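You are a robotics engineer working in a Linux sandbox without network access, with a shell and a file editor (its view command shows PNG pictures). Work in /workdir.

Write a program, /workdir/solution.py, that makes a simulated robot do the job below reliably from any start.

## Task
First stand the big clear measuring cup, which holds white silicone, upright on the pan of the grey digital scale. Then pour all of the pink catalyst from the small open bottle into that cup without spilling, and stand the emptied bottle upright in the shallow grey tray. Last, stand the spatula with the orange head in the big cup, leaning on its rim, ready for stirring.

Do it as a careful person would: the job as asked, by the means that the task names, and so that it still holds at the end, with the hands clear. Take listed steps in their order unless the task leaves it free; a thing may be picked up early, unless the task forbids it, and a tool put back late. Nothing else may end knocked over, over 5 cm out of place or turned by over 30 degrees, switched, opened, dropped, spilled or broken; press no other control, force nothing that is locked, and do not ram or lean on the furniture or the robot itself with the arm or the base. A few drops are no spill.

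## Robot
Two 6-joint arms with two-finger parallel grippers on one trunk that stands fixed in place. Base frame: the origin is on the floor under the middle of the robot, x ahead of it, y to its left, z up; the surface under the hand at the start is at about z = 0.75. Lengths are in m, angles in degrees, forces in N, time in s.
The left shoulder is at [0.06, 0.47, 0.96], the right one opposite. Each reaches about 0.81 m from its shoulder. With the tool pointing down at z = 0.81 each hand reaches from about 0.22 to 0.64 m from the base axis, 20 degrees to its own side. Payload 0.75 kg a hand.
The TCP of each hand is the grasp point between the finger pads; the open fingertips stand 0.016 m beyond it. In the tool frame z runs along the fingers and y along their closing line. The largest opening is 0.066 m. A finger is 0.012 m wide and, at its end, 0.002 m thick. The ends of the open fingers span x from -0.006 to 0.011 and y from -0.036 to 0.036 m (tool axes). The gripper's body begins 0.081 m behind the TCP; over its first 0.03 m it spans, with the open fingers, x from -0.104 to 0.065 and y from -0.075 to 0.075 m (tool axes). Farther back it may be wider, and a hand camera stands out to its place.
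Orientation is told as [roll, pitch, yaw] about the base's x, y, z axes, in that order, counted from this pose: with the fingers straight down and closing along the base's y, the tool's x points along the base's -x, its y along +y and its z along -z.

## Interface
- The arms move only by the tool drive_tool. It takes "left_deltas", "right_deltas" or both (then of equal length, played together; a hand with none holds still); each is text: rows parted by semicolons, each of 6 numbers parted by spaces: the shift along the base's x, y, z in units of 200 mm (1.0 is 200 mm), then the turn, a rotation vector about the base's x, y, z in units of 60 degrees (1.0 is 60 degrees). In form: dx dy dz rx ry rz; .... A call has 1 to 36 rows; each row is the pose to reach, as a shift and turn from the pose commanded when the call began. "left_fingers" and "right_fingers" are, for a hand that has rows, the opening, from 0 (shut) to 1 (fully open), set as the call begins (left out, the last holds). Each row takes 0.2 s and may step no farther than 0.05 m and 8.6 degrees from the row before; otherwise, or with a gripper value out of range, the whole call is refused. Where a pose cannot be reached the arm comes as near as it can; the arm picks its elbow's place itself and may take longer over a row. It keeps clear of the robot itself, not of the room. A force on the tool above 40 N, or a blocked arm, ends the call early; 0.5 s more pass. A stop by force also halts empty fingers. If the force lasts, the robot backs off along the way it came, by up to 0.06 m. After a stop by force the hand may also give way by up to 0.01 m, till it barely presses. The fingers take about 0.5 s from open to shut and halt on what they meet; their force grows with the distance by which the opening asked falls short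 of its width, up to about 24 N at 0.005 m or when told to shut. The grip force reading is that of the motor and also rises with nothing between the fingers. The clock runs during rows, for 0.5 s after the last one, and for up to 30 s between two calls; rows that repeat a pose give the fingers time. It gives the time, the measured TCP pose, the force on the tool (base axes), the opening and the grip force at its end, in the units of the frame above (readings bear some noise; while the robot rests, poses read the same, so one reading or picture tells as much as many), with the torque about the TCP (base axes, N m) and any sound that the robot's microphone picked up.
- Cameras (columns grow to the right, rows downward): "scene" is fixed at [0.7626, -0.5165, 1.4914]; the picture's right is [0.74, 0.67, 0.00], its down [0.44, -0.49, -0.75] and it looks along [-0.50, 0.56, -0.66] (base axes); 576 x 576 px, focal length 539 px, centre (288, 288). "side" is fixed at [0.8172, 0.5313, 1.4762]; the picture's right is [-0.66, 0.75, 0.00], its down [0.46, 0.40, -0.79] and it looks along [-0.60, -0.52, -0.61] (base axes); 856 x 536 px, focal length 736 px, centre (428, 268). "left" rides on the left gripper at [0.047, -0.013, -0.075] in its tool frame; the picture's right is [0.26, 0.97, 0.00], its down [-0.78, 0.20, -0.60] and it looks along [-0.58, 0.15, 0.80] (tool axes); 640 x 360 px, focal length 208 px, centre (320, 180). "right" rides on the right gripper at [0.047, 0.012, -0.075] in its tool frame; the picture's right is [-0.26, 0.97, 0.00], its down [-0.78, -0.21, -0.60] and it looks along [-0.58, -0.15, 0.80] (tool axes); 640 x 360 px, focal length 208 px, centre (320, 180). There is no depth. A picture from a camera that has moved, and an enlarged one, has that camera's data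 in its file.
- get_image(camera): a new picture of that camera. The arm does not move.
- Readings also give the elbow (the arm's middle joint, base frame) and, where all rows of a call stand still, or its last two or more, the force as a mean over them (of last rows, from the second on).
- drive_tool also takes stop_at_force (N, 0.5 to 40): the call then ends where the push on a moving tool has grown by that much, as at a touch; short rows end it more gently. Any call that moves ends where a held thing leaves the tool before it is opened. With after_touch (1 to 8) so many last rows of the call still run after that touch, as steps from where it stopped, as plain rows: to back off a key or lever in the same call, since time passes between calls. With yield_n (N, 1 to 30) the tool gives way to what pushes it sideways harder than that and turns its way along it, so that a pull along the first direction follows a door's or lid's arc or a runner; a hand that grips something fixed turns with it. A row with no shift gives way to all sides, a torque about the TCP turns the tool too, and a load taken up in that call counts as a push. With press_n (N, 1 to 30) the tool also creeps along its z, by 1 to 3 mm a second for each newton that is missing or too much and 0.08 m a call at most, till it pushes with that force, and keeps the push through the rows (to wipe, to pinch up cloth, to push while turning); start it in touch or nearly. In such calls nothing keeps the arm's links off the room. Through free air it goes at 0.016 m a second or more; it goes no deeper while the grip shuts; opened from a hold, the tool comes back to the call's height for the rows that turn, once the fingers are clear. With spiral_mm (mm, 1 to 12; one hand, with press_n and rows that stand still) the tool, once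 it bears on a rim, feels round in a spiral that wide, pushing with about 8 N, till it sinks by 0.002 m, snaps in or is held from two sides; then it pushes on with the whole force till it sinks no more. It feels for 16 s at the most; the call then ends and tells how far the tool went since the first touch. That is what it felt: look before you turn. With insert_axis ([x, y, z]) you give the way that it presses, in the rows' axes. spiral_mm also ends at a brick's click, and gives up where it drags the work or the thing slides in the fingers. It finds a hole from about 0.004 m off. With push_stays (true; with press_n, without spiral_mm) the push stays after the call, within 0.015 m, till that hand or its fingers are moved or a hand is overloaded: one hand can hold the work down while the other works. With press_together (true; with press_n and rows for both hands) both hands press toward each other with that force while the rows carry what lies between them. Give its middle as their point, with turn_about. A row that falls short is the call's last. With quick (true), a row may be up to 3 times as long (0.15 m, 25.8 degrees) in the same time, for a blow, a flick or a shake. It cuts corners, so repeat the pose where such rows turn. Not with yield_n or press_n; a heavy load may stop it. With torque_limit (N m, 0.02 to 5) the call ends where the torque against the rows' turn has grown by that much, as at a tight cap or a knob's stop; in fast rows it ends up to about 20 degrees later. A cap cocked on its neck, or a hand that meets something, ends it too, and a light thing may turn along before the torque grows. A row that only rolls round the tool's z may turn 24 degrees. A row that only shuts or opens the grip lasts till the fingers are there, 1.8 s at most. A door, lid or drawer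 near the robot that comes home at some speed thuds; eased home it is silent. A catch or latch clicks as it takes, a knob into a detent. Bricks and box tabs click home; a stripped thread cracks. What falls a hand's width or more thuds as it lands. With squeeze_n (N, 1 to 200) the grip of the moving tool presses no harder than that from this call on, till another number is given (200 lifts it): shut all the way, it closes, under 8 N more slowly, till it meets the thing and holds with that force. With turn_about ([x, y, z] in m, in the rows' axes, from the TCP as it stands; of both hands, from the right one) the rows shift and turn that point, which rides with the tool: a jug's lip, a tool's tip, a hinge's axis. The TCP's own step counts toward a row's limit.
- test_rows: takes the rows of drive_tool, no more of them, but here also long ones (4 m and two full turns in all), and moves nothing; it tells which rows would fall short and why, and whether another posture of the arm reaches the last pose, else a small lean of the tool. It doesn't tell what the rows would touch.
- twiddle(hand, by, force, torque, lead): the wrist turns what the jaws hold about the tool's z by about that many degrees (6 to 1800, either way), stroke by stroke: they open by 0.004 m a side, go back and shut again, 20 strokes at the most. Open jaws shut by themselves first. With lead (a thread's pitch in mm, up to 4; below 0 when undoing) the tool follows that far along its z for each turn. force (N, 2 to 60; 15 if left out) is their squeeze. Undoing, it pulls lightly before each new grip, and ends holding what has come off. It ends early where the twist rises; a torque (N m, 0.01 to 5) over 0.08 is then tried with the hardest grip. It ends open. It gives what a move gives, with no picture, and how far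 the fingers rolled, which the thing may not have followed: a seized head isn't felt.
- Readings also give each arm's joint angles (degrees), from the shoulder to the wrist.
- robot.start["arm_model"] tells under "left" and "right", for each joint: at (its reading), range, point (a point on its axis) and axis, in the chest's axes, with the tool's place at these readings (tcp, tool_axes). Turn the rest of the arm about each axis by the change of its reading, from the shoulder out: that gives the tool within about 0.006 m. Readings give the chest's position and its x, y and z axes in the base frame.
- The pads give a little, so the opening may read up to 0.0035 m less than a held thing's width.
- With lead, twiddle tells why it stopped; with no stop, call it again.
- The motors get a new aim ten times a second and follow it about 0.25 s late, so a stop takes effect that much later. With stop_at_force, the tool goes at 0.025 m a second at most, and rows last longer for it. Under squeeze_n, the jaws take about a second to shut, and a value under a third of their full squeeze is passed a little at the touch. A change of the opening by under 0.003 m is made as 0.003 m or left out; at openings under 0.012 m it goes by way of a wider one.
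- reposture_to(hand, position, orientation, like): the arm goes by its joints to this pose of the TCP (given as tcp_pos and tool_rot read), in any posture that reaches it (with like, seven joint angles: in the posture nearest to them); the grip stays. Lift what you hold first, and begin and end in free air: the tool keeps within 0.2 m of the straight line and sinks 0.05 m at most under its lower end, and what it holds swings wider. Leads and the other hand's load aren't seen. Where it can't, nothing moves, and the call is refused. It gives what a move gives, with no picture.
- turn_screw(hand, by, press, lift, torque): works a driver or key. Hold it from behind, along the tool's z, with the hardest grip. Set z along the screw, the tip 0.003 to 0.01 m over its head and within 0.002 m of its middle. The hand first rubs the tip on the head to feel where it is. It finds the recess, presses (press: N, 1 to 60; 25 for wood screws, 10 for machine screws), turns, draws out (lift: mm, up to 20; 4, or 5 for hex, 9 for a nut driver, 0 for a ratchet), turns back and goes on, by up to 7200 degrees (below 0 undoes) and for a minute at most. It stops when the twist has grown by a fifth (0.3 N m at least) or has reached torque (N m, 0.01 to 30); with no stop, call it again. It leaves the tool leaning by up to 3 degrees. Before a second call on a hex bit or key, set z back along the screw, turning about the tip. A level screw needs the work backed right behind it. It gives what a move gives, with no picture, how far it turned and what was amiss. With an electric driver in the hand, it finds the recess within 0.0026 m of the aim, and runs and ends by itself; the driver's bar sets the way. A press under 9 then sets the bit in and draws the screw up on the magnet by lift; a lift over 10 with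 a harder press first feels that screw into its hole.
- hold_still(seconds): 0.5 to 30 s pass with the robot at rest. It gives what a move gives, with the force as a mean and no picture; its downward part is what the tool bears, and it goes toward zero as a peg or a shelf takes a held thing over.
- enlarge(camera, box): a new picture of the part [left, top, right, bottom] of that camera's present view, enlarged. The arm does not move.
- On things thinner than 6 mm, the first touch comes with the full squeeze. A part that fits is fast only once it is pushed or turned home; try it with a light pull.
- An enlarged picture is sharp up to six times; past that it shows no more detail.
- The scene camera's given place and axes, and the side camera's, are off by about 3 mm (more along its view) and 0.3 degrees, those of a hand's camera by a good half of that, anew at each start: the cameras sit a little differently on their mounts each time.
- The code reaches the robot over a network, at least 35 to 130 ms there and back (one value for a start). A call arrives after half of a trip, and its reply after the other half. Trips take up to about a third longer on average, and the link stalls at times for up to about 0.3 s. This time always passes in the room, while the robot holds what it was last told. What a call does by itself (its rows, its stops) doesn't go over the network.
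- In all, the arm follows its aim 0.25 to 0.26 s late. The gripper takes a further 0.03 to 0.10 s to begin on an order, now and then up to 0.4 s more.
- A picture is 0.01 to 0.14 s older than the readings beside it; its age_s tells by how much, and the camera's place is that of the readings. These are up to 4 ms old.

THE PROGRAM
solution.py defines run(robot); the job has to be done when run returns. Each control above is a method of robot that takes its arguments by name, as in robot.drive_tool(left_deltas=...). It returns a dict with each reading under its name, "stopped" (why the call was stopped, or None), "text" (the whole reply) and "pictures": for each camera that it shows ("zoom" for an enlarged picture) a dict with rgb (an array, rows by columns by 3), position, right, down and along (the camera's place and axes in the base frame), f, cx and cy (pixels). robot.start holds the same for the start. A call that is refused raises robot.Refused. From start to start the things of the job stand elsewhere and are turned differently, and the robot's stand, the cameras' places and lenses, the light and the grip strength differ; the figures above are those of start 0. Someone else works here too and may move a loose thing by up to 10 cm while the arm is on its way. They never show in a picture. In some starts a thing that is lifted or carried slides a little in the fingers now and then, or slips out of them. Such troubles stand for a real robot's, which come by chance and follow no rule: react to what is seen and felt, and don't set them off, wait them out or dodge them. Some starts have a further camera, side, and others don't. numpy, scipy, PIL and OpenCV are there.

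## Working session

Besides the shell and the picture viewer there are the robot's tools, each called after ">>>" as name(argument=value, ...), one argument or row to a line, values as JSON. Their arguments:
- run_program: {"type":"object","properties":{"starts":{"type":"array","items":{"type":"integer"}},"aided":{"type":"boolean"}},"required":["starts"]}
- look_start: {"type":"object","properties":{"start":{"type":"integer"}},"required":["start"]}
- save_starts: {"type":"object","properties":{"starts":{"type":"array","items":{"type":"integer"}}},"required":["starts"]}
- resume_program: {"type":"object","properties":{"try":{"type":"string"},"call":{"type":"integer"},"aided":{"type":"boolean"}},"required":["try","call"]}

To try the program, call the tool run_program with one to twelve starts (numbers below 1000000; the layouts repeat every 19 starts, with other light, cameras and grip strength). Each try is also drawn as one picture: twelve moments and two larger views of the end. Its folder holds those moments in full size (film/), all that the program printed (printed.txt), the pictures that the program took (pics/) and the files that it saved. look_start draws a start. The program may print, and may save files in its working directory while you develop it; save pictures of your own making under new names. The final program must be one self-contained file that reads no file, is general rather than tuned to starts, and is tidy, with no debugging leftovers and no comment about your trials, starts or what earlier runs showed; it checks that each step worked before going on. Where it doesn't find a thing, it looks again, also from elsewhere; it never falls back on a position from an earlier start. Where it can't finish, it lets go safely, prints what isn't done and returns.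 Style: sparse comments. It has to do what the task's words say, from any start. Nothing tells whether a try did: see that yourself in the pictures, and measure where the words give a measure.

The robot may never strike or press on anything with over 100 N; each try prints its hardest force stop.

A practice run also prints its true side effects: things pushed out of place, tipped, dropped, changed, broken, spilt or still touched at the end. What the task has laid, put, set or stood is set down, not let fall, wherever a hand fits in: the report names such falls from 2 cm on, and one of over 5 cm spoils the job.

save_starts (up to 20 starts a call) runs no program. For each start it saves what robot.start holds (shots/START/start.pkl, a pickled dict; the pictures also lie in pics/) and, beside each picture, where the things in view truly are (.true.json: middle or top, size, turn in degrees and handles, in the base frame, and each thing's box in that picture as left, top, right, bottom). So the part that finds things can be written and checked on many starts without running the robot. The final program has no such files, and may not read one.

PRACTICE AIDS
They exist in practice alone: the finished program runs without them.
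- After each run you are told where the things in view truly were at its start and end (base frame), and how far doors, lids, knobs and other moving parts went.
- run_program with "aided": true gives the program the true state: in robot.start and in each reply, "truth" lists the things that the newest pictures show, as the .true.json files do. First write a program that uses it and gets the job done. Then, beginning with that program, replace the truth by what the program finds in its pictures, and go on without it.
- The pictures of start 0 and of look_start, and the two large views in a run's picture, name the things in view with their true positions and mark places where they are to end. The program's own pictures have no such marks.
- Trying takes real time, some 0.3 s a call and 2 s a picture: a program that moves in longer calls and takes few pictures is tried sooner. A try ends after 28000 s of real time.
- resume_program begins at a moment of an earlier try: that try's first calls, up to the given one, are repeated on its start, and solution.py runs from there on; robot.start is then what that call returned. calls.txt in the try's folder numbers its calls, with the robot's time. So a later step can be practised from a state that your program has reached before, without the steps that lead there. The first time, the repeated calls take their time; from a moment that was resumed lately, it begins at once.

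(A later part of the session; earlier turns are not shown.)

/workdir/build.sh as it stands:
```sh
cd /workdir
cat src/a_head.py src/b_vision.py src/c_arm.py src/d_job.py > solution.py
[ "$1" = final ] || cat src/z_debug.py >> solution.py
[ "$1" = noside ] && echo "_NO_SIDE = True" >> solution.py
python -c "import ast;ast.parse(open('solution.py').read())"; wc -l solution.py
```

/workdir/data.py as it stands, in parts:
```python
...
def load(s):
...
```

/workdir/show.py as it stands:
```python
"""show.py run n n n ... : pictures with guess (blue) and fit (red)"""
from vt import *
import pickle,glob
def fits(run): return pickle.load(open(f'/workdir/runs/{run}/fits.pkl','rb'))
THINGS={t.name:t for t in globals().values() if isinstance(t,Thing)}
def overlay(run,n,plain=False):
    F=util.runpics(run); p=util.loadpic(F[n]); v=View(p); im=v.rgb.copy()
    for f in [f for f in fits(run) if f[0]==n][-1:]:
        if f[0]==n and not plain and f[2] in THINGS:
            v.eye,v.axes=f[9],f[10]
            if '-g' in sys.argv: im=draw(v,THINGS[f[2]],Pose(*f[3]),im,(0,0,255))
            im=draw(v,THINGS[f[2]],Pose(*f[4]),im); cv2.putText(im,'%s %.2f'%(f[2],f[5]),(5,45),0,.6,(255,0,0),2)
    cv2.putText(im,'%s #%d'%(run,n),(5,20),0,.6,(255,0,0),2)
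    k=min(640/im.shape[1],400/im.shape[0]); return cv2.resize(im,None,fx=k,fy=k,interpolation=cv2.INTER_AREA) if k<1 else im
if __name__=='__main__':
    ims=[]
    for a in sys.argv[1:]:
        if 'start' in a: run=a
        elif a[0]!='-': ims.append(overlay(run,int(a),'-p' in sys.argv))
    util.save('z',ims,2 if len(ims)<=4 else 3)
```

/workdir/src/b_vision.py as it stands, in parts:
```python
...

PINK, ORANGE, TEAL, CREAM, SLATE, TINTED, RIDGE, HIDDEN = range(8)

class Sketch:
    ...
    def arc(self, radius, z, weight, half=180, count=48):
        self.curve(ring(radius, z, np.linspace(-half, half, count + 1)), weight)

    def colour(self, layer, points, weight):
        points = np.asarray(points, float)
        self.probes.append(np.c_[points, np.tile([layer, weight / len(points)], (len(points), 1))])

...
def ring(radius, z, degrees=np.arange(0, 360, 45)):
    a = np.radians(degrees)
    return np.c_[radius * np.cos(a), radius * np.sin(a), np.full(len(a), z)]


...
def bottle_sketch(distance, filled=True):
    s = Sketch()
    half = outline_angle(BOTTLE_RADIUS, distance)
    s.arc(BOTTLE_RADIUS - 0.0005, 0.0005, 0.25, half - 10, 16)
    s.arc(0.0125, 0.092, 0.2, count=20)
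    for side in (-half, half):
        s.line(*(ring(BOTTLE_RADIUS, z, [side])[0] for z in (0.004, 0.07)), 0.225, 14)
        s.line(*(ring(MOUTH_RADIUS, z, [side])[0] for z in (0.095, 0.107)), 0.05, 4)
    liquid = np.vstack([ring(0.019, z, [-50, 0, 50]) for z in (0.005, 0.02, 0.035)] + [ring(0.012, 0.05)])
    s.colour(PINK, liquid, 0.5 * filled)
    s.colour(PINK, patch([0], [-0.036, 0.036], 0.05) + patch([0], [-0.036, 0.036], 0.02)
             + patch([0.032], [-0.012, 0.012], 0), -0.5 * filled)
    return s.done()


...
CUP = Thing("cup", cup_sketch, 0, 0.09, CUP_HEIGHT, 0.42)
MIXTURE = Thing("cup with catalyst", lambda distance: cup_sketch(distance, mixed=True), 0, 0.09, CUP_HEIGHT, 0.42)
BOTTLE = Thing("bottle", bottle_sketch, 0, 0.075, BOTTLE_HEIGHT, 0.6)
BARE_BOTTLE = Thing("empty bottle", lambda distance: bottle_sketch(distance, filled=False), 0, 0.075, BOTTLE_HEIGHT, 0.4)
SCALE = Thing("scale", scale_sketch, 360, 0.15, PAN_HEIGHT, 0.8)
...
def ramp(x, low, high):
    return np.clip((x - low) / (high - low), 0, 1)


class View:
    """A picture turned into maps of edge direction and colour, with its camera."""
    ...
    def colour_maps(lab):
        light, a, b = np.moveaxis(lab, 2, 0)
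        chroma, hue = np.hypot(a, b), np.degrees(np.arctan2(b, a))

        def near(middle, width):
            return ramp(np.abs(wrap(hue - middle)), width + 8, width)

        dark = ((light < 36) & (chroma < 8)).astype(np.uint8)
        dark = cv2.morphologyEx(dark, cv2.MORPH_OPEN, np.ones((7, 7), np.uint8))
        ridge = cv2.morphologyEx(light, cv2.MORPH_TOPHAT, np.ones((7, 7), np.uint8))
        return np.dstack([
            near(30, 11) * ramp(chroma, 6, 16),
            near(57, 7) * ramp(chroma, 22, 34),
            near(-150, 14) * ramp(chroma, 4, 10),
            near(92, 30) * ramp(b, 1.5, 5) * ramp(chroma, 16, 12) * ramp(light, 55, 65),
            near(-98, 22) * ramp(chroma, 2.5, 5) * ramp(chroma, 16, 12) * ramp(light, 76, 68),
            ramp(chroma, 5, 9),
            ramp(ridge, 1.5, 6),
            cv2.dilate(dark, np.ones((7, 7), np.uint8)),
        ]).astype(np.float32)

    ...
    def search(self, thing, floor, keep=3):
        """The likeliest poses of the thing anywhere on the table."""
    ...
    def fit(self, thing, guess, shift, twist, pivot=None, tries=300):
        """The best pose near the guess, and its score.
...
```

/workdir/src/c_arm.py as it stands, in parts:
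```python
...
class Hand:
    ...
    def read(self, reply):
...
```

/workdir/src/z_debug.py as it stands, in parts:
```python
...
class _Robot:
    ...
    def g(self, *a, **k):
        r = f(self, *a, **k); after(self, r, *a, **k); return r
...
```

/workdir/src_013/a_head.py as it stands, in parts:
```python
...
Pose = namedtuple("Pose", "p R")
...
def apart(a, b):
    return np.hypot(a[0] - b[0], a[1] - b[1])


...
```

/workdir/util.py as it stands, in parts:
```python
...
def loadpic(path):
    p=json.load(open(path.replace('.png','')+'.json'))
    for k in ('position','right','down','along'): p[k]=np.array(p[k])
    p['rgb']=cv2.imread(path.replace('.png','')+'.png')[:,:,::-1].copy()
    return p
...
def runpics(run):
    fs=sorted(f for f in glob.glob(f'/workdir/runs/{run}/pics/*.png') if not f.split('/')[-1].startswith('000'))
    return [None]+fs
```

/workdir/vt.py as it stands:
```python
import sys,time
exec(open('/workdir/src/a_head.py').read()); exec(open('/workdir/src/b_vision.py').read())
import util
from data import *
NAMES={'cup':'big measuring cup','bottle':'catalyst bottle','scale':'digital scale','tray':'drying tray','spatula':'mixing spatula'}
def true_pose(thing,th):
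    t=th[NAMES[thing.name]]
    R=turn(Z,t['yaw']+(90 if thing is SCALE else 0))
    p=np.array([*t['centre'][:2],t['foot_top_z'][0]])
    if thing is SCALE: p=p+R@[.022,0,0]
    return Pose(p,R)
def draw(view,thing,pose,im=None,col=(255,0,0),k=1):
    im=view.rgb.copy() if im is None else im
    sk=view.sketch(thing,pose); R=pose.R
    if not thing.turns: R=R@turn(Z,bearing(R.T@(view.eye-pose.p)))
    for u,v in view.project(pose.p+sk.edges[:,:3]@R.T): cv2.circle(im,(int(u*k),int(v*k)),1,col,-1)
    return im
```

View /workdir/my/z.png

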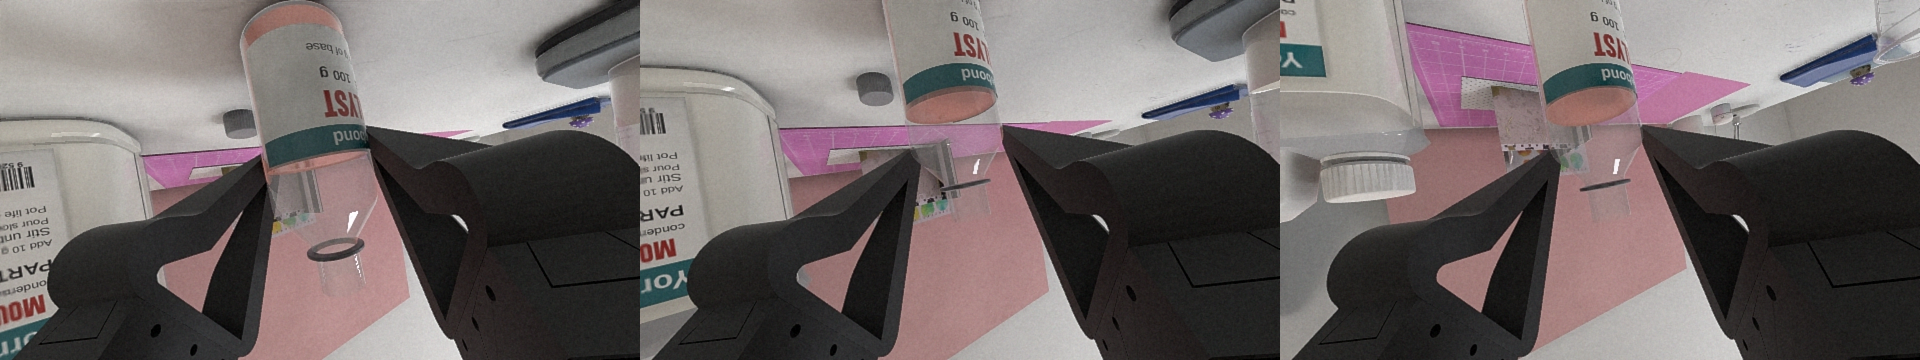

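```bash
cd /workdir; cat > slips.py <<'E'
"""slips.py runs... : jumps of held things in the tool frame, and moves of things that nobody touches"""
import pickle,sys,glob,numpy as np
np.set_printoptions(suppress=True,precision=0)
W={'cup':(0,0.001,0.012),'bottle':(1,0.036,0.0455),'spatula':(1,0.009,0.019)}
for run in [r for a in sys.argv[1:] for r in sorted(glob.glob('runs/'+a+'*'))]:
    try: T=pickle.load(open(run+'/track.pkl','rb'))
    except Exception: continue
    out=[]; last={}; prev={}
    for t,name,truth,arms in T:
        if not arms: continue
        for k,v in truth.items():
            c=np.array(v['centre']); held=False
            if k in W:
                i,a,b=W[k]; p,R,w=arms[i]; loc=R.T@(c-p)
                held=a<w<b and np.linalg.norm(loc)<0.13 and not (k=='bottle' and abs(w-0.04)<0.0008 and np.linalg.norm(loc)>0.05)
                if held and k in last and np.linalg.norm(loc-last[k])>0.0055:
                    out.append('%.0f %s slid %s z=%.3f'%(t,k,(loc-last[k])*1000,c[2]))
                if held: last[k]=loc
                elif k in last:
                    del last[k]; held=True
                    if w<a: out.append('%.0f %s LOST hand z=%.3f'%(t,k,p[2]))
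            if k in prev and not held and np.linalg.norm(c-prev[k])>0.008:
                d=min(np.linalg.norm(a[0]-prev[k]) for a in arms)
                out.append('%.0f %s moved %s hand %.0f mm off'%(t,k,(c-prev[k])*1000,d*1000))
            prev[k]=c
    print(run[5:],'; '.join(out))
E
python slips.py 00 01
```

```text
013_start0 28 cup moved [ 1. 12.  0.] hand 59 mm off; 30 cup slid [ 2.  5. 41.] z=0.851; 41 cup slid [ 4. -6. 17.] z=0.864; 43 cup slid [-0. -1. -8.] z=0.847; 100 bottle slid [-20.  -1. -15.] z=0.829; 110 bottle moved [-48. 345.  19.] hand 5 mm off; 116 bottle slid [  8. -21.   2.] z=1.001; 119 bottle slid [30. 16.  0.] z=0.967; 120 bottle slid [-35.   3.  -1.] z=0.963; 123 bottle slid [ 5. -6. -1.] z=0.960; 133 bottle slid [-7. -2. -1.] z=0.966; 142 bottle slid [ 3. -7. -2.] z=0.968; 147 bottle slid [ 7. 16. -1.] z=0.968; 149 bottle slid [20. -4.  1.] z=0.988; 150 bottle slid [ 8. -1. -7.] z=1.018; 153 bottle slid [-18.  38.   2.] z=1.023; 156 bottle slid [ -6. -20.  -3.] z=1.017; 158 bottle slid [-21. -10.   4.] z=1.013; 161 bottle slid [-26.  31.  -1.] z=1.011; 173 bottle slid [103.   3.  69.] z=0.897; 175 bottle slid [-69.  -4. -48.] z=0.858; 176 bottle slid [-40.  -1. -17.] z=0.861; 177 bottle slid [25. -0. 15.] z=0.836; 178 bottle slid [ -9.  -0. -11.] z=0.824; 179 bottle slid [-8. -1. -4.] z=0.820; 206 spatula moved [-11.  -1.   0.] hand 83 mm off; 207 spatula moved [-45.  -4.   0.] hand 90 mm off; 216 spatula moved [0. 8. 0.] hand 102 mm off; 219 spatula slid [ 13. -10.  18.] z=0.798; 223 spatula moved [  7.   5. 151.] hand 102 mm off; 225 spatula slid [-23. -27.  10.] z=1.058; 237 spatula slid [10. -9.  2.] z=0.990; 252 spatula slid [ 9. -0. 17.] z=0.778; 254 spatula slid [ -1.   0. -12.] z=0.768; 254 spatula slid [ 2. -0. -6.] z=0.763; 293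 spatula slid [  8.  -8. -66.] z=0.883; 294 spatula slid [ 1. -2. 84.] z=0.898; 298 spatula slid [-51.  16.   7.] z=1.057; 311 spatula slid [-7. -8. -1.] z=1.044; 323 spatula moved [  -1.   -2. -241.] hand 53 mm off; 326 spatula slid [ 6.  3. 20.] z=0.777; 326 spatula slid [  0.   1. -18.] z=0.770
013_start4 31 cup slid [-2. 13. 19.] z=0.872; 31 cup slid [ 0. -9. 21.] z=0.872; 44 cup slid [1. 2. 9.] z=0.863; 46 cup slid [ 0.  1. -6.] z=0.850; 99 bottle slid [-2. -0. -7.] z=0.810; 101 bottle slid [-19.  -2.  -7.] z=0.835; 110 bottle moved [-38. 264.  26.] hand 11 mm off; 111 bottle slid [-17.  -6.   3.] z=1.000; 117 bottle slid [  5. -21.  -1.] z=0.993; 120 bottle slid [35. 17.  3.] z=0.958; 121 bottle slid [-35.   8.  -2.] z=0.953; 124 bottle slid [ 2. -9. -1.] z=0.953; 127 bottle slid [-4.  5.  1.] z=0.953; 135 bottle slid [-8.  2.  1.] z=0.963; 143 bottle slid [ 5. -4. -1.] z=0.966; 148 bottle slid [ 3. 12. -1.] z=0.966; 150 bottle slid [13. -4.  1.] z=0.979; 152 bottle slid [24. -0. -7.] z=1.016; 154 bottle slid [-27.  36.   0.] z=1.020; 157 bottle slid [ -2. -14.   2.] z=1.010; 160 bottle slid [-13. -13.   2.] z=1.005; 162 bottle slid [-21.  26.   0.] z=1.002; 176 bottle moved [  0.  -4. -46.] hand 10 mm off; 178 bottle slid [29.  1. 14.] z=0.834; 179 bottle slid [-14.   0. -12.] z=0.825; 224 spatula slid [ 20.  -0. -12.] z=0.792; 226 spatula slid [ -4.  -1. -73.] z=0.891; 229 spatula slid [39. -4.  7.] z=1.055; 244 spatula slid [12.  0.  0.] z=1.040; 244 spatula slid [ 6.  4. -1.] z=1.040; 245 spatula slid [-14.   4.  -1.] z=1.026; 257 spatula moved [  64.   29. -241.] hand 53 mm off; 259 spatula slid [-3. -8. -1.] z=0.799; 261 spatula slid [ 1.  1. 15.] z=0.784; 264 spatula slid [  1.   0. -15.] z=0.763; 290 spatula moved [-10.  -4.   0.] hand 87 mm off; 291 spatula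 moved [-55. -18.   0.] hand 84 mm off
013_start9 28 cup slid [-1.  3. 52.] z=0.854; 39 cup slid [-0. -4. 13.] z=0.852; 40 cup slid [-1. -3.  7.] z=0.838; 41 cup slid [ -0.   0. -14.] z=0.838; 94 bottle slid [-24.  -1. -10.] z=0.829; 101 bottle moved [-104.  105.   45.] hand 11 mm off; 102 bottle slid [-27.  -4.   6.] z=1.002; 108 bottle slid [ 16. -20.   3.] z=0.986; 111 bottle slid [21. 20.  0.] z=0.953; 114 bottle slid [-30.  -1.  -3.] z=0.950; 117 bottle slid [-7.  4.  0.] z=0.949; 119 bottle slid [-6. -5.  2.] z=0.954; 124 bottle slid [-6. -6. -0.] z=0.959; 130 bottle slid [-0. -7.  0.] z=0.958; 138 bottle slid [ 5. 11. -0.] z=0.959; 140 bottle slid [13. -2.  1.] z=0.972; 141 bottle slid [22. -2. -4.] z=1.008; 144 bottle slid [-25.  36.  -0.] z=1.014; 146 bottle slid [ -5. -14.  -3.] z=1.007; 149 bottle slid [-10.  -7.   3.] z=1.002; 152 bottle slid [-22.  25.   0.] z=0.999; 164 bottle slid [100.   2.  61.] z=0.898; 165 bottle slid [-60.   5. -39.] z=0.853; 166 bottle slid [-45.  -2. -23.] z=0.857; 167 bottle slid [25. -1. 15.] z=0.832; 168 bottle slid [-11.   1. -11.] z=0.823; 196 spatula moved [-65.  21.   0.] hand 80 mm off; 237 spatula slid [ 15. -11.   6.] z=0.790; 238 spatula slid [ -0.   6. -81.] z=0.890; 242 spatula slid [ -9. -19.   4.] z=1.048; 250 spatula slid [  34. -131.  -33.] z=1.078; 250 spatula slid [-42. 129.  34.] z=1.078; 253 spatula slid [ 10. -11.   1.] z=1.034; 265 spatula moved [  -1.   -1. -235.] hand 48 mm off; 267 spatula slid [5. 2. 9.] z=0.774; 268 spatula slid [  1.   0. -15.] z=0.765
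014_start0 29 cup moved [ 2. 11.  0.] hand 57 mm off; 32 cup slid [ 1. 15. 23.] z=0.869; 32 cup slid [ 1. -8. 17.] z=0.869; 39 cup slid [3. 4. 7.] z=0.865; 40 cup slid [-0. -6.  1.] z=0.853; 41 cup slid [ 1.  2. -7.] z=0.848; 119 bottle slid [ 11. -17.   4.] z=1.000; 122 bottle slid [24. 10. -1.] z=0.969; 123 bottle slid [-29.   8.  -4.] z=0.961; 123 bottle slid [-6. -5.  2.] z=0.961; 127 bottle slid [10. -4. -1.] z=0.958; 130 bottle slid [-8.  2.  1.] z=0.958; 137 bottle slid [-7.  1. -0.] z=0.969; 143 bottle slid [ 3. -5. -1.] z=0.967; 151 bottle slid [ 6. 13. -2.] z=0.968; 153 bottle slid [22. -4.  0.] z=0.990; 155 bottle slid [ 5. -4. -5.] z=1.018; 157 bottle slid [-18.  39.  -1.] z=1.022; 160 bottle slid [ -8. -18.  -2.] z=1.015; 163 bottle slid [-22.  -9.   5.] z=1.012; 166 bottle slid [-24.  32.   1.] z=1.010; 173 bottle slid [6. 5. 2.] z=1.008; 178 bottle slid [-16.   1.  -2.] z=0.859; 180 bottle slid [24. -0. 16.] z=0.830; 181 bottle slid [-18.  -0. -12.] z=0.822; 226 spatula slid [ 16. -12.  14.] z=0.797; 227 spatula slid [ -3.   5. -85.] z=0.897; 231 spatula slid [-14. -12.  10.] z=1.059; 246 spatula slid [ 12. -10.   4.] z=1.037; 247 spatula slid [13. -2. -1.] z=1.048; 247 spatula slid [-10.   1.   3.] z=1.048; 248 spatula slid [-3.  3. -5.] z=1.045; 251 spatula slid [-46.  13.   2.] z=0.995; 252 spatula slid [21. -8.  3.] z=0.966; 253 spatula slid [27. -9.  2.] z=0.966; 255 spatula slid [-27.  18.   2.] z=0.935; 256 spatula slid [ 18. -14.  -4.] z=0.925; 257 spatula slid [ 4. -4. -1.] z=0.920; 259 cup moved [ 8. -4. -3.] hand 140 mm off
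014_start2 27 cup moved [-1. 11.  0.] hand 58 mm off; 28 cup slid [ 2.  6. 43.] z=0.853; 37 cup slid [ 1. -8. 18.] z=0.864; 39 cup slid [-0. -1. -7.] z=0.849; 101 bottle slid [-28.   1.  -9.] z=0.833; 112 bottle slid [-21.  -6.   5.] z=1.003; 115 bottle slid [  9. -20.   2.] z=0.994; 118 bottle slid [28. 18.  2.] z=0.961; 119 bottle slid [-33.   7.  -4.] z=0.955; 119 bottle slid [-7. -2.  1.] z=0.955; 122 bottle slid [10. -2. -1.] z=0.950; 125 bottle slid [-8. -0.  1.] z=0.950; 128 bottle slid [-5. -3.  2.] z=0.955; 133 bottle slid [-9. -5.  0.] z=0.960; 138 bottle slid [-3. -7. -1.] z=0.958; 146 bottle slid [ 6. 10. -1.] z=0.958; 148 bottle slid [17. -4.  1.] z=0.975; 149 bottle slid [17. -2. -7.] z=1.010; 152 bottle slid [-25.  35.   2.] z=1.014; 154 bottle slid [ -1. -13.  -1.] z=1.009; 157 bottle slid [-13.  -8.   4.] z=1.005; 160 bottle slid [-22.  25.  -1.] z=1.005; 168 bottle slid [97. -3. 71.] z=0.895; 169 bottle slid [-61.  -2. -49.] z=0.854; 170 bottle slid [-42.   5. -21.] z=0.859; 170 bottle slid [ 7. -1. -1.] z=0.859; 173 bottle slid [20. -0. 17.] z=0.833; 174 bottle slid [-11.   1. -10.] z=0.822; 214 spatula slid [-10.  11.   6.] z=0.796; 216 spatula slid [  3.  -1. -82.] z=0.896; 223 spatula slid [-59.  20.  11.] z=1.057; 238 spatula slid [ 2. 10.  1.] z=1.028; 239 spatula slid [20.  7. -1.] z=1.041; 239 spatula slid [-13.  -4.   2.] z=1.041; 248 spatula slid [14.  5.  2.] z=0.956; 249 spatula slid [-31. -19.   2.] z=0.924; 250 spatula slid [18. 13. -4.] z=0.913; 251 spatula slid [ 6.  4. -0.] z=0.909; 262 spatula slid [-7.  7. -0.] z=0.884; 268 bottle moved [ -3. -16.   2.] hand 219 mm off; 270 bottle moved [ 1. 13. -2.] hand 191 mm off
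014_start3 31 cup moved [4. 9. 1.] hand 61 mm off; 33 cup slid [ 1.  0. 49.] z=0.860; 41 cup slid [ 4. -3. 16.] z=0.863; 108 bottle slid [-15.   1.  -5.] z=0.833; 118 bottle slid [-18.  -3.   4.] z=1.009; 122 bottle slid [ 17. -18.   1.] z=0.992; 125 bottle slid [22. 11.  0.] z=0.960; 126 bottle slid [-35.   7.  -2.] z=0.958; 129 bottle slid [17. -7. -5.] z=0.953; 132 bottle slid [-16.   7.   4.] z=0.953; 143 bottle slid [-3. -5.  0.] z=0.970; 154 bottle slid [ 7. 14. -1.] z=0.972; 156 bottle slid [23. -6.  2.] z=0.996; 157 bottle slid [-5.  1. -4.] z=1.016; 160 bottle slid [-7. 38. -4.] z=1.023; 162 bottle slid [ -6. -18.  -1.] z=1.014; 165 bottle slid [-17. -12.   4.] z=1.009; 168 bottle slid [-26.  32.  -0.] z=1.005; 179 bottle slid [-34.   3.  -8.] z=0.856; 179 bottle slid [ 6. -1. -3.] z=0.856; 181 bottle slid [24. -0. 11.] z=0.830; 182 bottle slid [-15.   0.  -6.] z=0.820; 188 bottle slid [-3. -1.  6.] z=0.808; 223 spatula slid [ 9. -7. 56.] z=0.754; 225 spatula LOST hand z=0.897; 274 spatula slid [ -4.  -2. -70.] z=0.883; 282 spatula slid [21. 74.  9.] z=1.036; 294 spatula slid [-9.  2. -7.] z=1.041; 297 spatula slid [-6.  1. -6.] z=1.031; 300 spatula slid [-67.  22.   4.] z=0.953; 301 spatula slid [42. -3. -1.] z=0.916; 302 spatula slid [ 27. -18.  -2.] z=0.909; 311 spatula slid [-20. -19.  28.] z=0.874; 317 bottle moved [ -6. -21.   2.] hand 207 mm off; 319 bottle moved [ 4. 16. -2.] hand 186 mm off
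014_start5 34 cup slid [-1. 14.  7.] z=0.871; 34 cup slid [ -0. -10.  27.] z=0.871; 40 cup slid [ 2.  2. -8.] z=0.876; 42 cup slid [ 1.  1. 10.] z=0.862; 44 cup slid [ 0.  1. -6.] z=0.849; 108 bottle slid [-30.   0. -12.] z=0.836; 120 bottle slid [-27. -10.   6.] z=0.985; 121 bottle slid [-19.  -0.  -2.] z=0.999; 121 bottle slid [14.  0.  3.] z=0.999; 124 bottle slid [ -4. -22.  -1.] z=1.003; 127 bottle slid [23. 12. -1.] z=0.990; 129 bottle slid [ 9. 43.  5.] z=0.948; 130 bottle slid [-31. -34.  -3.] z=0.952; 139 bottle slid [-6.  2.  0.] z=0.956; 144 bottle slid [-4.  4. -1.] z=0.958; 147 bottle slid [-4. -8.  0.] z=0.959; 150 bottle slid [-2. -6.  0.] z=0.960; 158 bottle slid [ 5. 12. -0.] z=0.961; 160 bottle slid [12. -3.  1.] z=0.973; 162 bottle slid [24. -2. -5.] z=1.009; 164 bottle slid [-24.  38.  -0.] z=1.015; 167 bottle slid [ -3. -15.  -1.] z=1.009; 170 bottle slid [-13.  -9.   3.] z=1.006; 173 bottle slid [-20.  28.   0.] z=1.003; 181 bottle slid [ 6. -5. 12.] z=1.008; 184 bottle slid [-14.   1.  -5.] z=0.861; 187 bottle slid [25.  0. 17.] z=0.831; 188 bottle slid [-18.   0. -13.] z=0.823; 232 spatula slid [ 18.  -5. -11.] z=0.791; 233 spatula slid [ -3.  -1. -75.] z=0.890; 237 spatula slid [38. -7.  9.] z=1.053; 252 spatula slid [38. -8.  4.] z=1.028; 253 spatula slid [1. 5. 3.] z=1.034; 253 spatula slid [-5.  2.  1.] z=1.034; 258 spatula slid [-38.  18.   1.] z=0.987; 259 spatula slid [ 6. -2.  0.] z=0.949; 260 spatula slid [ 36. -15.  -1.] z=0.949; 263 spatula slid [-28.  20.   3.] z=0.924; 264 spatula slid [ 11. -11.  -3.] z=0.909; 265 spatula slid [12. -4. -0.] z=0.906; 273 spatula slid [-10. -10.   6.] z=0.882
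014_start6 29 cup moved [ 1. 11.  0.] hand 60 mm off; 32 cup slid [ 3. 16. 11.] z=0.867; 32 cup slid [  0. -10.  23.] z=0.867; 44 cup slid [ 4.  4. -2.] z=0.864; 45 cup slid [ 0. -4.  6.] z=0.849; 46 cup slid [ -1.   2. -11.] z=0.845
014_start7 29 cup moved [ 5. 12.  0.] hand 55 mm off; 32 cup slid [-1. 10. 23.] z=0.869; 32 cup slid [ 3. -6. 18.] z=0.869; 40 cup slid [-0.  1. -6.] z=0.849; 107 bottle slid [57. 53. 21.] z=0.772; 109 bottle LOST hand z=0.993
```

```bash
cd /workdir; python - <<'E'
s=open('slips.py').read()
s=s.replace("    for t,name,truth,arms in T:\n        if not arms: continue\n","    for (t,name,truth,_),(_,_,_,arms) in zip(T,T[1:]):\n        if not arms or name not in ('drive_tool','reposture_to'): continue\n")
s=s.replace(">0.0055",">0.008").replace("'; '.join(out))","'; '.join(out)[:600])")
open('slips.py','w').write(s)
E
python slips.py 013 014
```

```text
013_start0 207 spatula moved [-56.  -5.   0.] hand 69 mm off
013_start4 290 spatula moved [-10.  -4.   0.] hand 76 mm off; 291 spatula moved [-55. -18.   0.] hand 78 mm off
013_start9 28 cup slid [-2.  2. 10.] z=0.854; 101 bottle slid [ 3.  8. -1.] z=1.028; 196 spatula moved [-65.  21.   0.] hand 71 mm off; 250 spatula slid [-8. -2.  1.] z=1.078; 260 spatula slid [ 9. -1. -1.] z=1.046
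014_start0 259 cup moved [ 8. -4. -3.] hand 135 mm off
014_start2 268 bottle moved [ -3. -16.   2.] hand 180 mm off; 270 bottle moved [ 1. 13. -2.] hand 206 mm off
014_start3 111 bottle slid [ 0.  8. -1.] z=0.992; 223 spatula LOST hand z=0.897; 317 bottle moved [ -6. -21.   2.] hand 173 mm off; 319 bottle moved [ 4. 16. -2.] hand 197 mm off
014_start5 
014_start6 
014_start7 104 bottle slid [17. -0. 22.] z=0.804; 107 bottle LOST hand z=0.993
```

```bash
cd /workdir; python - <<'E'
import pickle,subprocess
args=[]
for s in (2,3,5,6):
    F=pickle.load(open(f'runs/014_start{s}/fits.pkl','rb'))
    n=sorted({f[0] for f in F if f[2]=='bottle' and f[1]=='right'})
    args+=[f'014_start{s}',str(n[2])]
    if s==5:
        n=sorted({f[0] for f in F if f[2]=='empty bottle' and f[1]=='right'}); args+=[str(n[1]),str(n[-2])]
subprocess.run(['python','show.py']+args)
E
for s in 0 2 3 5; do grep "held\|share\|still\|touch" runs/014_start$s/trace.txt | sed 's/  */ /g; s/\[ /[/g' | cut -d' ' -f3- | tr '\n' ';' | sed 's/empty bottle/B/g; s/cup with catalyst/M/g; s/held //g' | cut -c1-900; echo; done
```

```text
still scale True;touch left 1.1;still scale False;still cup True;B [-4.2 -0.7 2. ] turn [-1. -2.1 1.3];still cup True;B [1.7 0.7 -0.2] turn [-0.3 1.3 0.3];share 42 right 0.0;still tray True;B [-1. 0.8 -3.7] turn [-1.1 4.1 1.7];still tray True;B [-0.2 -0. 0.5] turn [0.3 -0.4 -0.3];touch right 2.9;still tray True;touch right 0.9;still M True;spatula [-7.9 0.6 3.7] turn [-0.6 0.8 0.2];still M True;spatula [-8.7 -0.6 4. ] turn [-0.9 -0.2 0.3];touch right -18.6;share 60 scene+ 1.0;

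still scale True;touch left 0.9;still scale False;still cup True;B [-1.6 -1.1 0.4] turn [0.6 -1.9 -0.7];still cup True;B [-0.4 -0.7 1.2] turn [0.2 -0.3 -0.3];share 43 right 0.0;still tray True;B [1.9 0.5 -1.9] turn [-0.2 0.7 0.2];still tray True;B [-0.4 0.2 0.3] turn [-0.3 -0.3 0.3];touch right 7.9;still tray True;touch right 1.7;still M True;spatula [-8. -2.2 2.6] turn [-0.5 0.2 0.3];still M True;spatula [-1.1 0.2 1. ] turn [-0.5 -0.7 -0.3];touch right -6.6;share 61 scene+ 1.0;

still scale True;touch left 2.8;still scale False;still cup True;B [-4.8 0.5 1.8] turn [-1. -1.1 1.3];still cup True;B [2.4 0.4 -3.1] turn [-0.6 4.7 0.7];share 43 right 0.0;still tray True;B [0.8 -0.6 -5. ] turn [-0.1 2.7 0.2];still tray True;B [-1.3 0.9 1.3] turn [0. -0.8 -0.1];touch right 7.4;still tray True;touch right 3.1;!! drive_tool stopped in row 5 (right hand): the thing left the tool; the commanded pose is now the measured one {};MISHAP stopped in row 5 (right hand): the thing left the tool; the commanded pose is now the measured one;touch right 4.3;still M True;spatula [0.2 0.6 5.5] turn [-0.3 0.7 -0. ];still M True;spatula [0.1 0.2 1.3] turn [-0.2 -0.4 0.2];touch right -3.1;share 74 scene+ 1.0;

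still scale True;touch left -1.2;still scale False;still cup True;B [0.1 -2.9 -3. ] turn [0.5 1.4 -0.7];still cup True;B [-3.8 -1.3 5.3] turn [0.9 -4. -1.2];share 43 right 0.11;still tray True;B [5. 0.9 -3.7] turn [-0.3 0.7 0.4];still tray True;B [-0.1 0.3 0.5] turn [0.1 -0.6 -0.2];touch right 2.8;still tray True;touch right 3.3;still M True;spatula [-0.4 0.7 3. ] turn [-0.6 2.6 0.3];still M True;spatula [-3.3 -0.6 1.9] turn [-0.9 -0. 0.3];touch right -2.8;share 61 scene+ 1.0;
```

View /workdir/my/z.png

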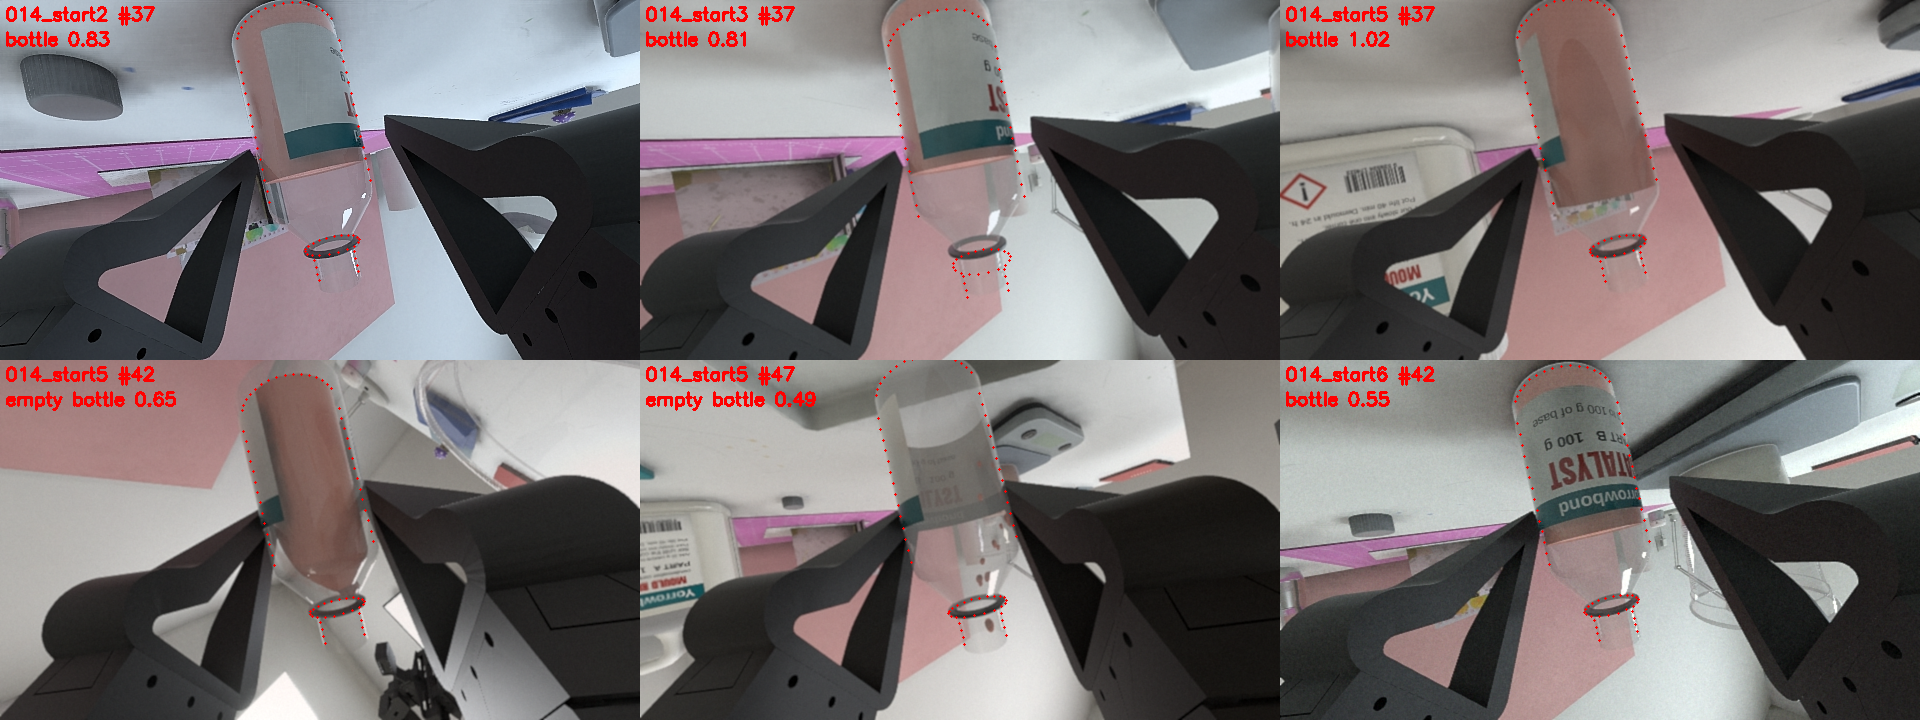

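```bash
cd /workdir; cat vt.py | head -30; python - <<'E'
p='src/b_vision.py'; s=open(p).read()
s=s.replace("PINK, ORANGE, TEAL, CREAM, SLATE, TINTED, RIDGE, HIDDEN = range(8)","PINK, ORANGE, TEAL, CREAM, SLATE, TINTED, RIDGE, GROOVE, HIDDEN = range(9)")
s=s.replace("""        ridge = cv2.morphologyEx(light, cv2.MORPH_TOPHAT, np.ones((7, 7), np.uint8))
""","""        ridge = cv2.morphologyEx(light, cv2.MORPH_TOPHAT, np.ones((7, 7), np.uint8))
        groove = cv2.morphologyEx(light, cv2.MORPH_BLACKHAT, np.ones((13, 13), np.uint8))
""")
s=s.replace("""            ramp(ridge, 1.5, 6),
""","""            ramp(ridge, 1.5, 6),
            ramp(groove, 6, 22) * ramp(chroma, 16, 10),
""")
s=s.replace("""    s.arc(0.0125, 0.092, 0.2, count=20)
""","""    s.arc(0.0125, 0.092, 0.1, count=20)
    s.colour(GROOVE, ring(0.0113, 0.092, np.arange(0, 360, 15)), 0.4)
    s.colour(GROOVE, np.r_[ring(0.0113, 0.086), ring(0.0113, 0.098)], -0.2)
""")
open(p,'w').write(s)
E
sh build.sh; cat > t_bottle.py <<'E'
from vt import *
import pickle,glob,collections
R=collections.defaultdict(list); rng=np.random.default_rng(1)
for run in sorted(glob.glob('runs/014_start*')):
    F=pickle.load(open(run+'/fits.pkl','rb')); P=util.runpics(run[5:]); seen=set()
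    for n,cam,name,guess,res,score,a,k,truth,eye,axes in F:
        if 'bottle' not in name or cam in('scene','side') or n in seen or truth['bottle']['tilt']>60 and cam!='right': continue
        if run.endswith('6') and n>56 or run.endswith('7') and n>40: continue
        seen.add(n); v=View(util.loadpic(P[n])); v.eye,v.axes=eye,axes
        th=BOTTLE if name=='bottle' else BARE_BOTTLE; g=Pose(*guess)
        if np.linalg.norm(eye)<0.2:
            p0,s0=v.fit(th,g,[0.012,0.002,0.01],[2,7,2],pivot=np.zeros(3)); ring0=p0.p+p0.R[:,2]*0.092; e=[]
            for d in ([-.017,0,-.022],[.02,0,0.01],[-.02,0,0.0]):
                p1,s1=v.fit(th,Pose(g.p+d,g.R),[0.012,0.002,0.01],[2,7,2],pivot=np.zeros(3))
                e.append(np.linalg.norm(p1.p+p1.R[:,2]*0.06-p0.p-p0.R[:,2]*0.06)*1000)
            loc=-p0.R.T@p0.p*1000
            R['held'].append((s0,max(e),loc[2],loc[0],np.degrees(np.arctan2(-p0.R[2,2],-p0.R[0,2]))))
        else:
            p,s=v.fit(th,g,*a,**k); c=np.array(truth['bottle']['centre'])
            R[name+' '+cam[:5].replace('scene','room').replace('side+','room')].append((s,apart(p.p+p.R[:,2]*.054,c)*1000,(p.p[2]+.054-c[2])*1000,score))
for k,v in R.items(): print(k); print(np.round(np.array(v).T,2 if k!='held' else 1) if len(v)<26 else np.percentile(v,[0,10,50,90,100],axis=0).T.round(2))
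E
time python t_bottle.py
```

```text
import sys,time
exec(open('/workdir/src/a_head.py').read()); exec(open('/workdir/src/b_vision.py').read())
import util
from data import *
NAMES={'cup':'big measuring cup','bottle':'catalyst bottle','scale':'digital scale','tray':'drying tray','spatula':'mixing spatula'}
def true_pose(thing,th):
    t=th[NAMES[thing.name]]
    R=turn(Z,t['yaw']+(90 if thing is SCALE else 0))
    p=np.array([*t['centre'][:2],t['foot_top_z'][0]])
    if thing is SCALE: p=p+R@[.022,0,0]
    return Pose(p,R)
def draw(view,thing,pose,im=None,col=(255,0,0),k=1):
    im=view.rgb.copy() if im is None else im
    sk=view.sketch(thing,pose); R=pose.R
    if not thing.turns: R=R@turn(Z,bearing(R.T@(view.eye-pose.p)))
    for u,v in view.project(pose.p+sk.edges[:,:3]@R.T): cv2.circle(im,(int(u*k),int(v*k)),1,col,-1)
    return im
1069 solution.py
bottle room
[[1.13 1.08 1.32 1.11 1.17 0.96 0.73 0.88 0.93 1.13 0.63 1.12 0.62 1.1
  0.98 0.91]
 [0.8  2.46 7.7  2.72 8.96 1.95 0.63 2.34 6.56 3.   6.53 2.48 6.5  2.48
  5.91 4.62]
 [0.   0.   0.   0.   0.   0.   0.   0.   0.   0.   0.   0.   0.   0.
  0.   0.  ]
 [1.12 0.94 1.24 0.91 1.17 0.78 0.76 0.86 0.91 1.07 0.63 1.08 0.62 1.07
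  0.91 0.87]]
bottle right
[[ 0.77  1.01  0.92  0.97  1.15  1.12  0.86  1.07  0.9   1.03  1.28  1.24
   0.68  0.86  0.79  0.77  0.89  0.8   0.78  0.89  0.8   0.77  0.92  0.91]
 [11.3   1.89  6.33  4.36  2.64  2.33 12.34  7.27 11.97  5.17  2.79  3.39
   0.92  5.03  4.31  3.66  4.95  4.08  4.03  4.85  4.11 12.07  4.09  8.  ]
 [-2.28 -0.92  0.46  6.68  2.26  2.98  0.28 -0.91  2.45  3.68  1.77  2.99
   6.37  2.18  3.04  1.89  1.19  2.14  0.58  0.84  2.04  7.97  1.12  3.6 ]
 [ 0.75  0.81  0.68  0.88  0.91  0.83  0.79  0.84  0.81  0.97  1.09  1.02
   0.62  0.64  0.55  0.69  0.65  0.57  0.7   0.67  0.56  0.69  0.74  0.67]]
held
[[ 0.9  0.8  0.8  0.8  1.   0.9  0.8  0.8  0.8  0.7  0.7  0.7  0.9  0.9
   0.8  0.8]
 [ 0.3  0.2  0.3  0.5  0.2  0.3  8.5  7.7  0.5  2.8  1.9  6.1  0.9  0.5
   0.7  4.9]
 [56.7 58.  54.8 55.1 58.1 58.1 58.7 58.6 55.7 56.  55.2 53.5 57.5 57.
  58.9 59.1]
 [-3.8 -3.2 -4.9 -4.9 -0.  -0.3  1.2  0.9 -3.7 -4.  -2.4 -3.2  0.2 -3.2
   2.8  2.9]
 [36.5 36.6 32.5 32.9 38.5 38.8 38.4 38.8 36.3 33.5 35.2 31.4 36.9 37.9
  39.6 40. ]]
empty bottle right
[[ 0.8   0.63  0.77  0.66]
 [15.42  1.14  7.58  9.93]
 [-3.11  0.74 -2.44 -1.58]
 [ 0.56  0.47  0.52  0.47]]
real	0m25.406s
user	0m25.890s
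sys	0m0.715s
```

```bash
cd /workdir; python - <<'E'
import re,glob
for f in sorted(glob.glob('runs/014_start*/trace.txt')):
    L=open(f).read().split('\n'); out=[]
    for i,l in enumerate(L):
        if ' touch ' in l:
            seq=[];j=i-2
            while len(seq)<9 and j>0:
                m=re.search(r'go . \[(.*?)\] err \[(.*?)\]',L[j])
                if m: seq.append((float(m.group(1).split()[2]),float(m.group(2).split()[2])))
                j-=1
            k=1
            while k<len(seq) and abs(seq[k][0]-seq[k-1][0]-0.004)<0.0011: k+=1
            out.append(' '.join('%.1f'%e for _,e in seq[:k][::-1]))
    print(f[5:15],' | '.join(out))
    print('   ',[ (l.split()[4],l.split()[5]) for l in L if re.search(r'fit \d+ left cup',l)], [re.sub(' +',' ',l)[11:32] for l in L if re.search(r'\+ scale',l)][2:])
E
python show.py 014_start0 $(grep "fit .* left cup" runs/014_start0/trace.txt | awk '{print $3}' | uniq | tail -2 | tr '\n' ' ')
```

```text
014_start0 0.4 0.2 0.8 1.3 1.0 3.5 7.1 | -1.0 -2.1 -1.3 -0.6 1.9 4.9 | -0.7 -1.2 -0.3 3.1 6.9 | -1.7 -0.3 -0.3 -2.1 -1.3 -0.1 0.2 3.9 7.4
    [('cup', '0.88'), ('cup', '0.88'), ('cup', '0.85'), ('cup', '0.60'), ('cup', '0.91')] ['3 scene+ scale 1.23 s', '5 scene+ scale 0.88 s', '6 side+ scale 0.70 se', '9 scene+ scale 0.88 s', '0 side+ scale 0.68 se']
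014_start2 0.7 0.8 0.5 0.4 0.4 2.9 6.9 | -0.1 0.1 0.3 2.0 5.9 | -0.4 -0.7 -0.2 3.7 7.7 | 1.0 0.7 0.6 0.0 1.2 0.9 -0.1 3.6 7.4
    [('cup', '0.75'), ('cup', '0.75'), ('cup', '0.76'), ('cup', '0.62'), ('cup', '0.89')] ['3 scene+ scale 1.29 s', '5 scene+ scale 0.88 s', '6 side+ scale 0.78 se', '9 scene+ scale 0.89 s', '0 side+ scale 0.79 se']
014_start3 2.0 1.6 2.3 1.6 1.7 4.9 8.8 | -0.2 -0.6 -0.4 1.5 5.4 | -1.3 -2.0 1.0 5.1 | -2.3 -1.7 2.3 | 0.3 -1.4 -3.0 -3.6 -4.5 -0.7 2.9
    [('cup', '0.80'), ('cup', '0.80'), ('cup', '0.76'), ('cup', '0.62'), ('cup', '0.92')] ['3 scene+ scale 1.08 s', '5 scene+ scale 0.73 s', '6 side+ scale 0.86 se', '9 scene+ scale 0.72 s', '0 side+ scale 0.87 se']
014_start5 -0.3 0.1 0.6 0.4 0.8 2.5 5.3 8.8 | -1.0 -1.3 -2.3 -2.8 0.8 4.8 | -0.5 -2.3 1.4 5.3 | 0.1 1.8 0.9 -1.3 -1.8 -0.6 3.2
    [('cup', '0.84'), ('cup', '0.84'), ('cup', '0.82'), ('cup', '0.61'), ('cup', '0.89')] ['3 scene+ scale 1.07 s', '5 scene+ scale 0.80 s', '6 side+ scale 0.86 se', '9 scene+ scale 0.79 s', '0 side+ scale 0.87 se']
014_start6 -1.1 -0.7 -0.5 -0.6 1.7 5.1
    [('cup', '0.82'), ('cup', '0.82'), ('cup', '0.78'), ('cup', '0.55'), ('cup', '0.87')] ['3 scene+ scale 0.74 s', '4 side+ scale 0.91 se', '7 scene+ scale 0.72 s', '8 side+ scale 1.05 se', '0 scene+ scale 0.54 s', '1 side+ scale 0.61 se', '4 scene+ scale 0.59 s', '5 side+ scale 0.87 se']
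014_start7 0.9 0.3 1.2 1.2 1.9 3.1 7.1
    [('cup', '0.85'), ('cup', '0.85'), ('cup', '0.84'), ('cup', '0.60'), ('cup', '0.94')] ['3 scene+ scale 1.19 s', '5 scene+ scale 0.96 s', '6 side+ scale 0.88 se', '9 scene+ scale 0.96 s', '0 side+ scale 0.87 se']
```

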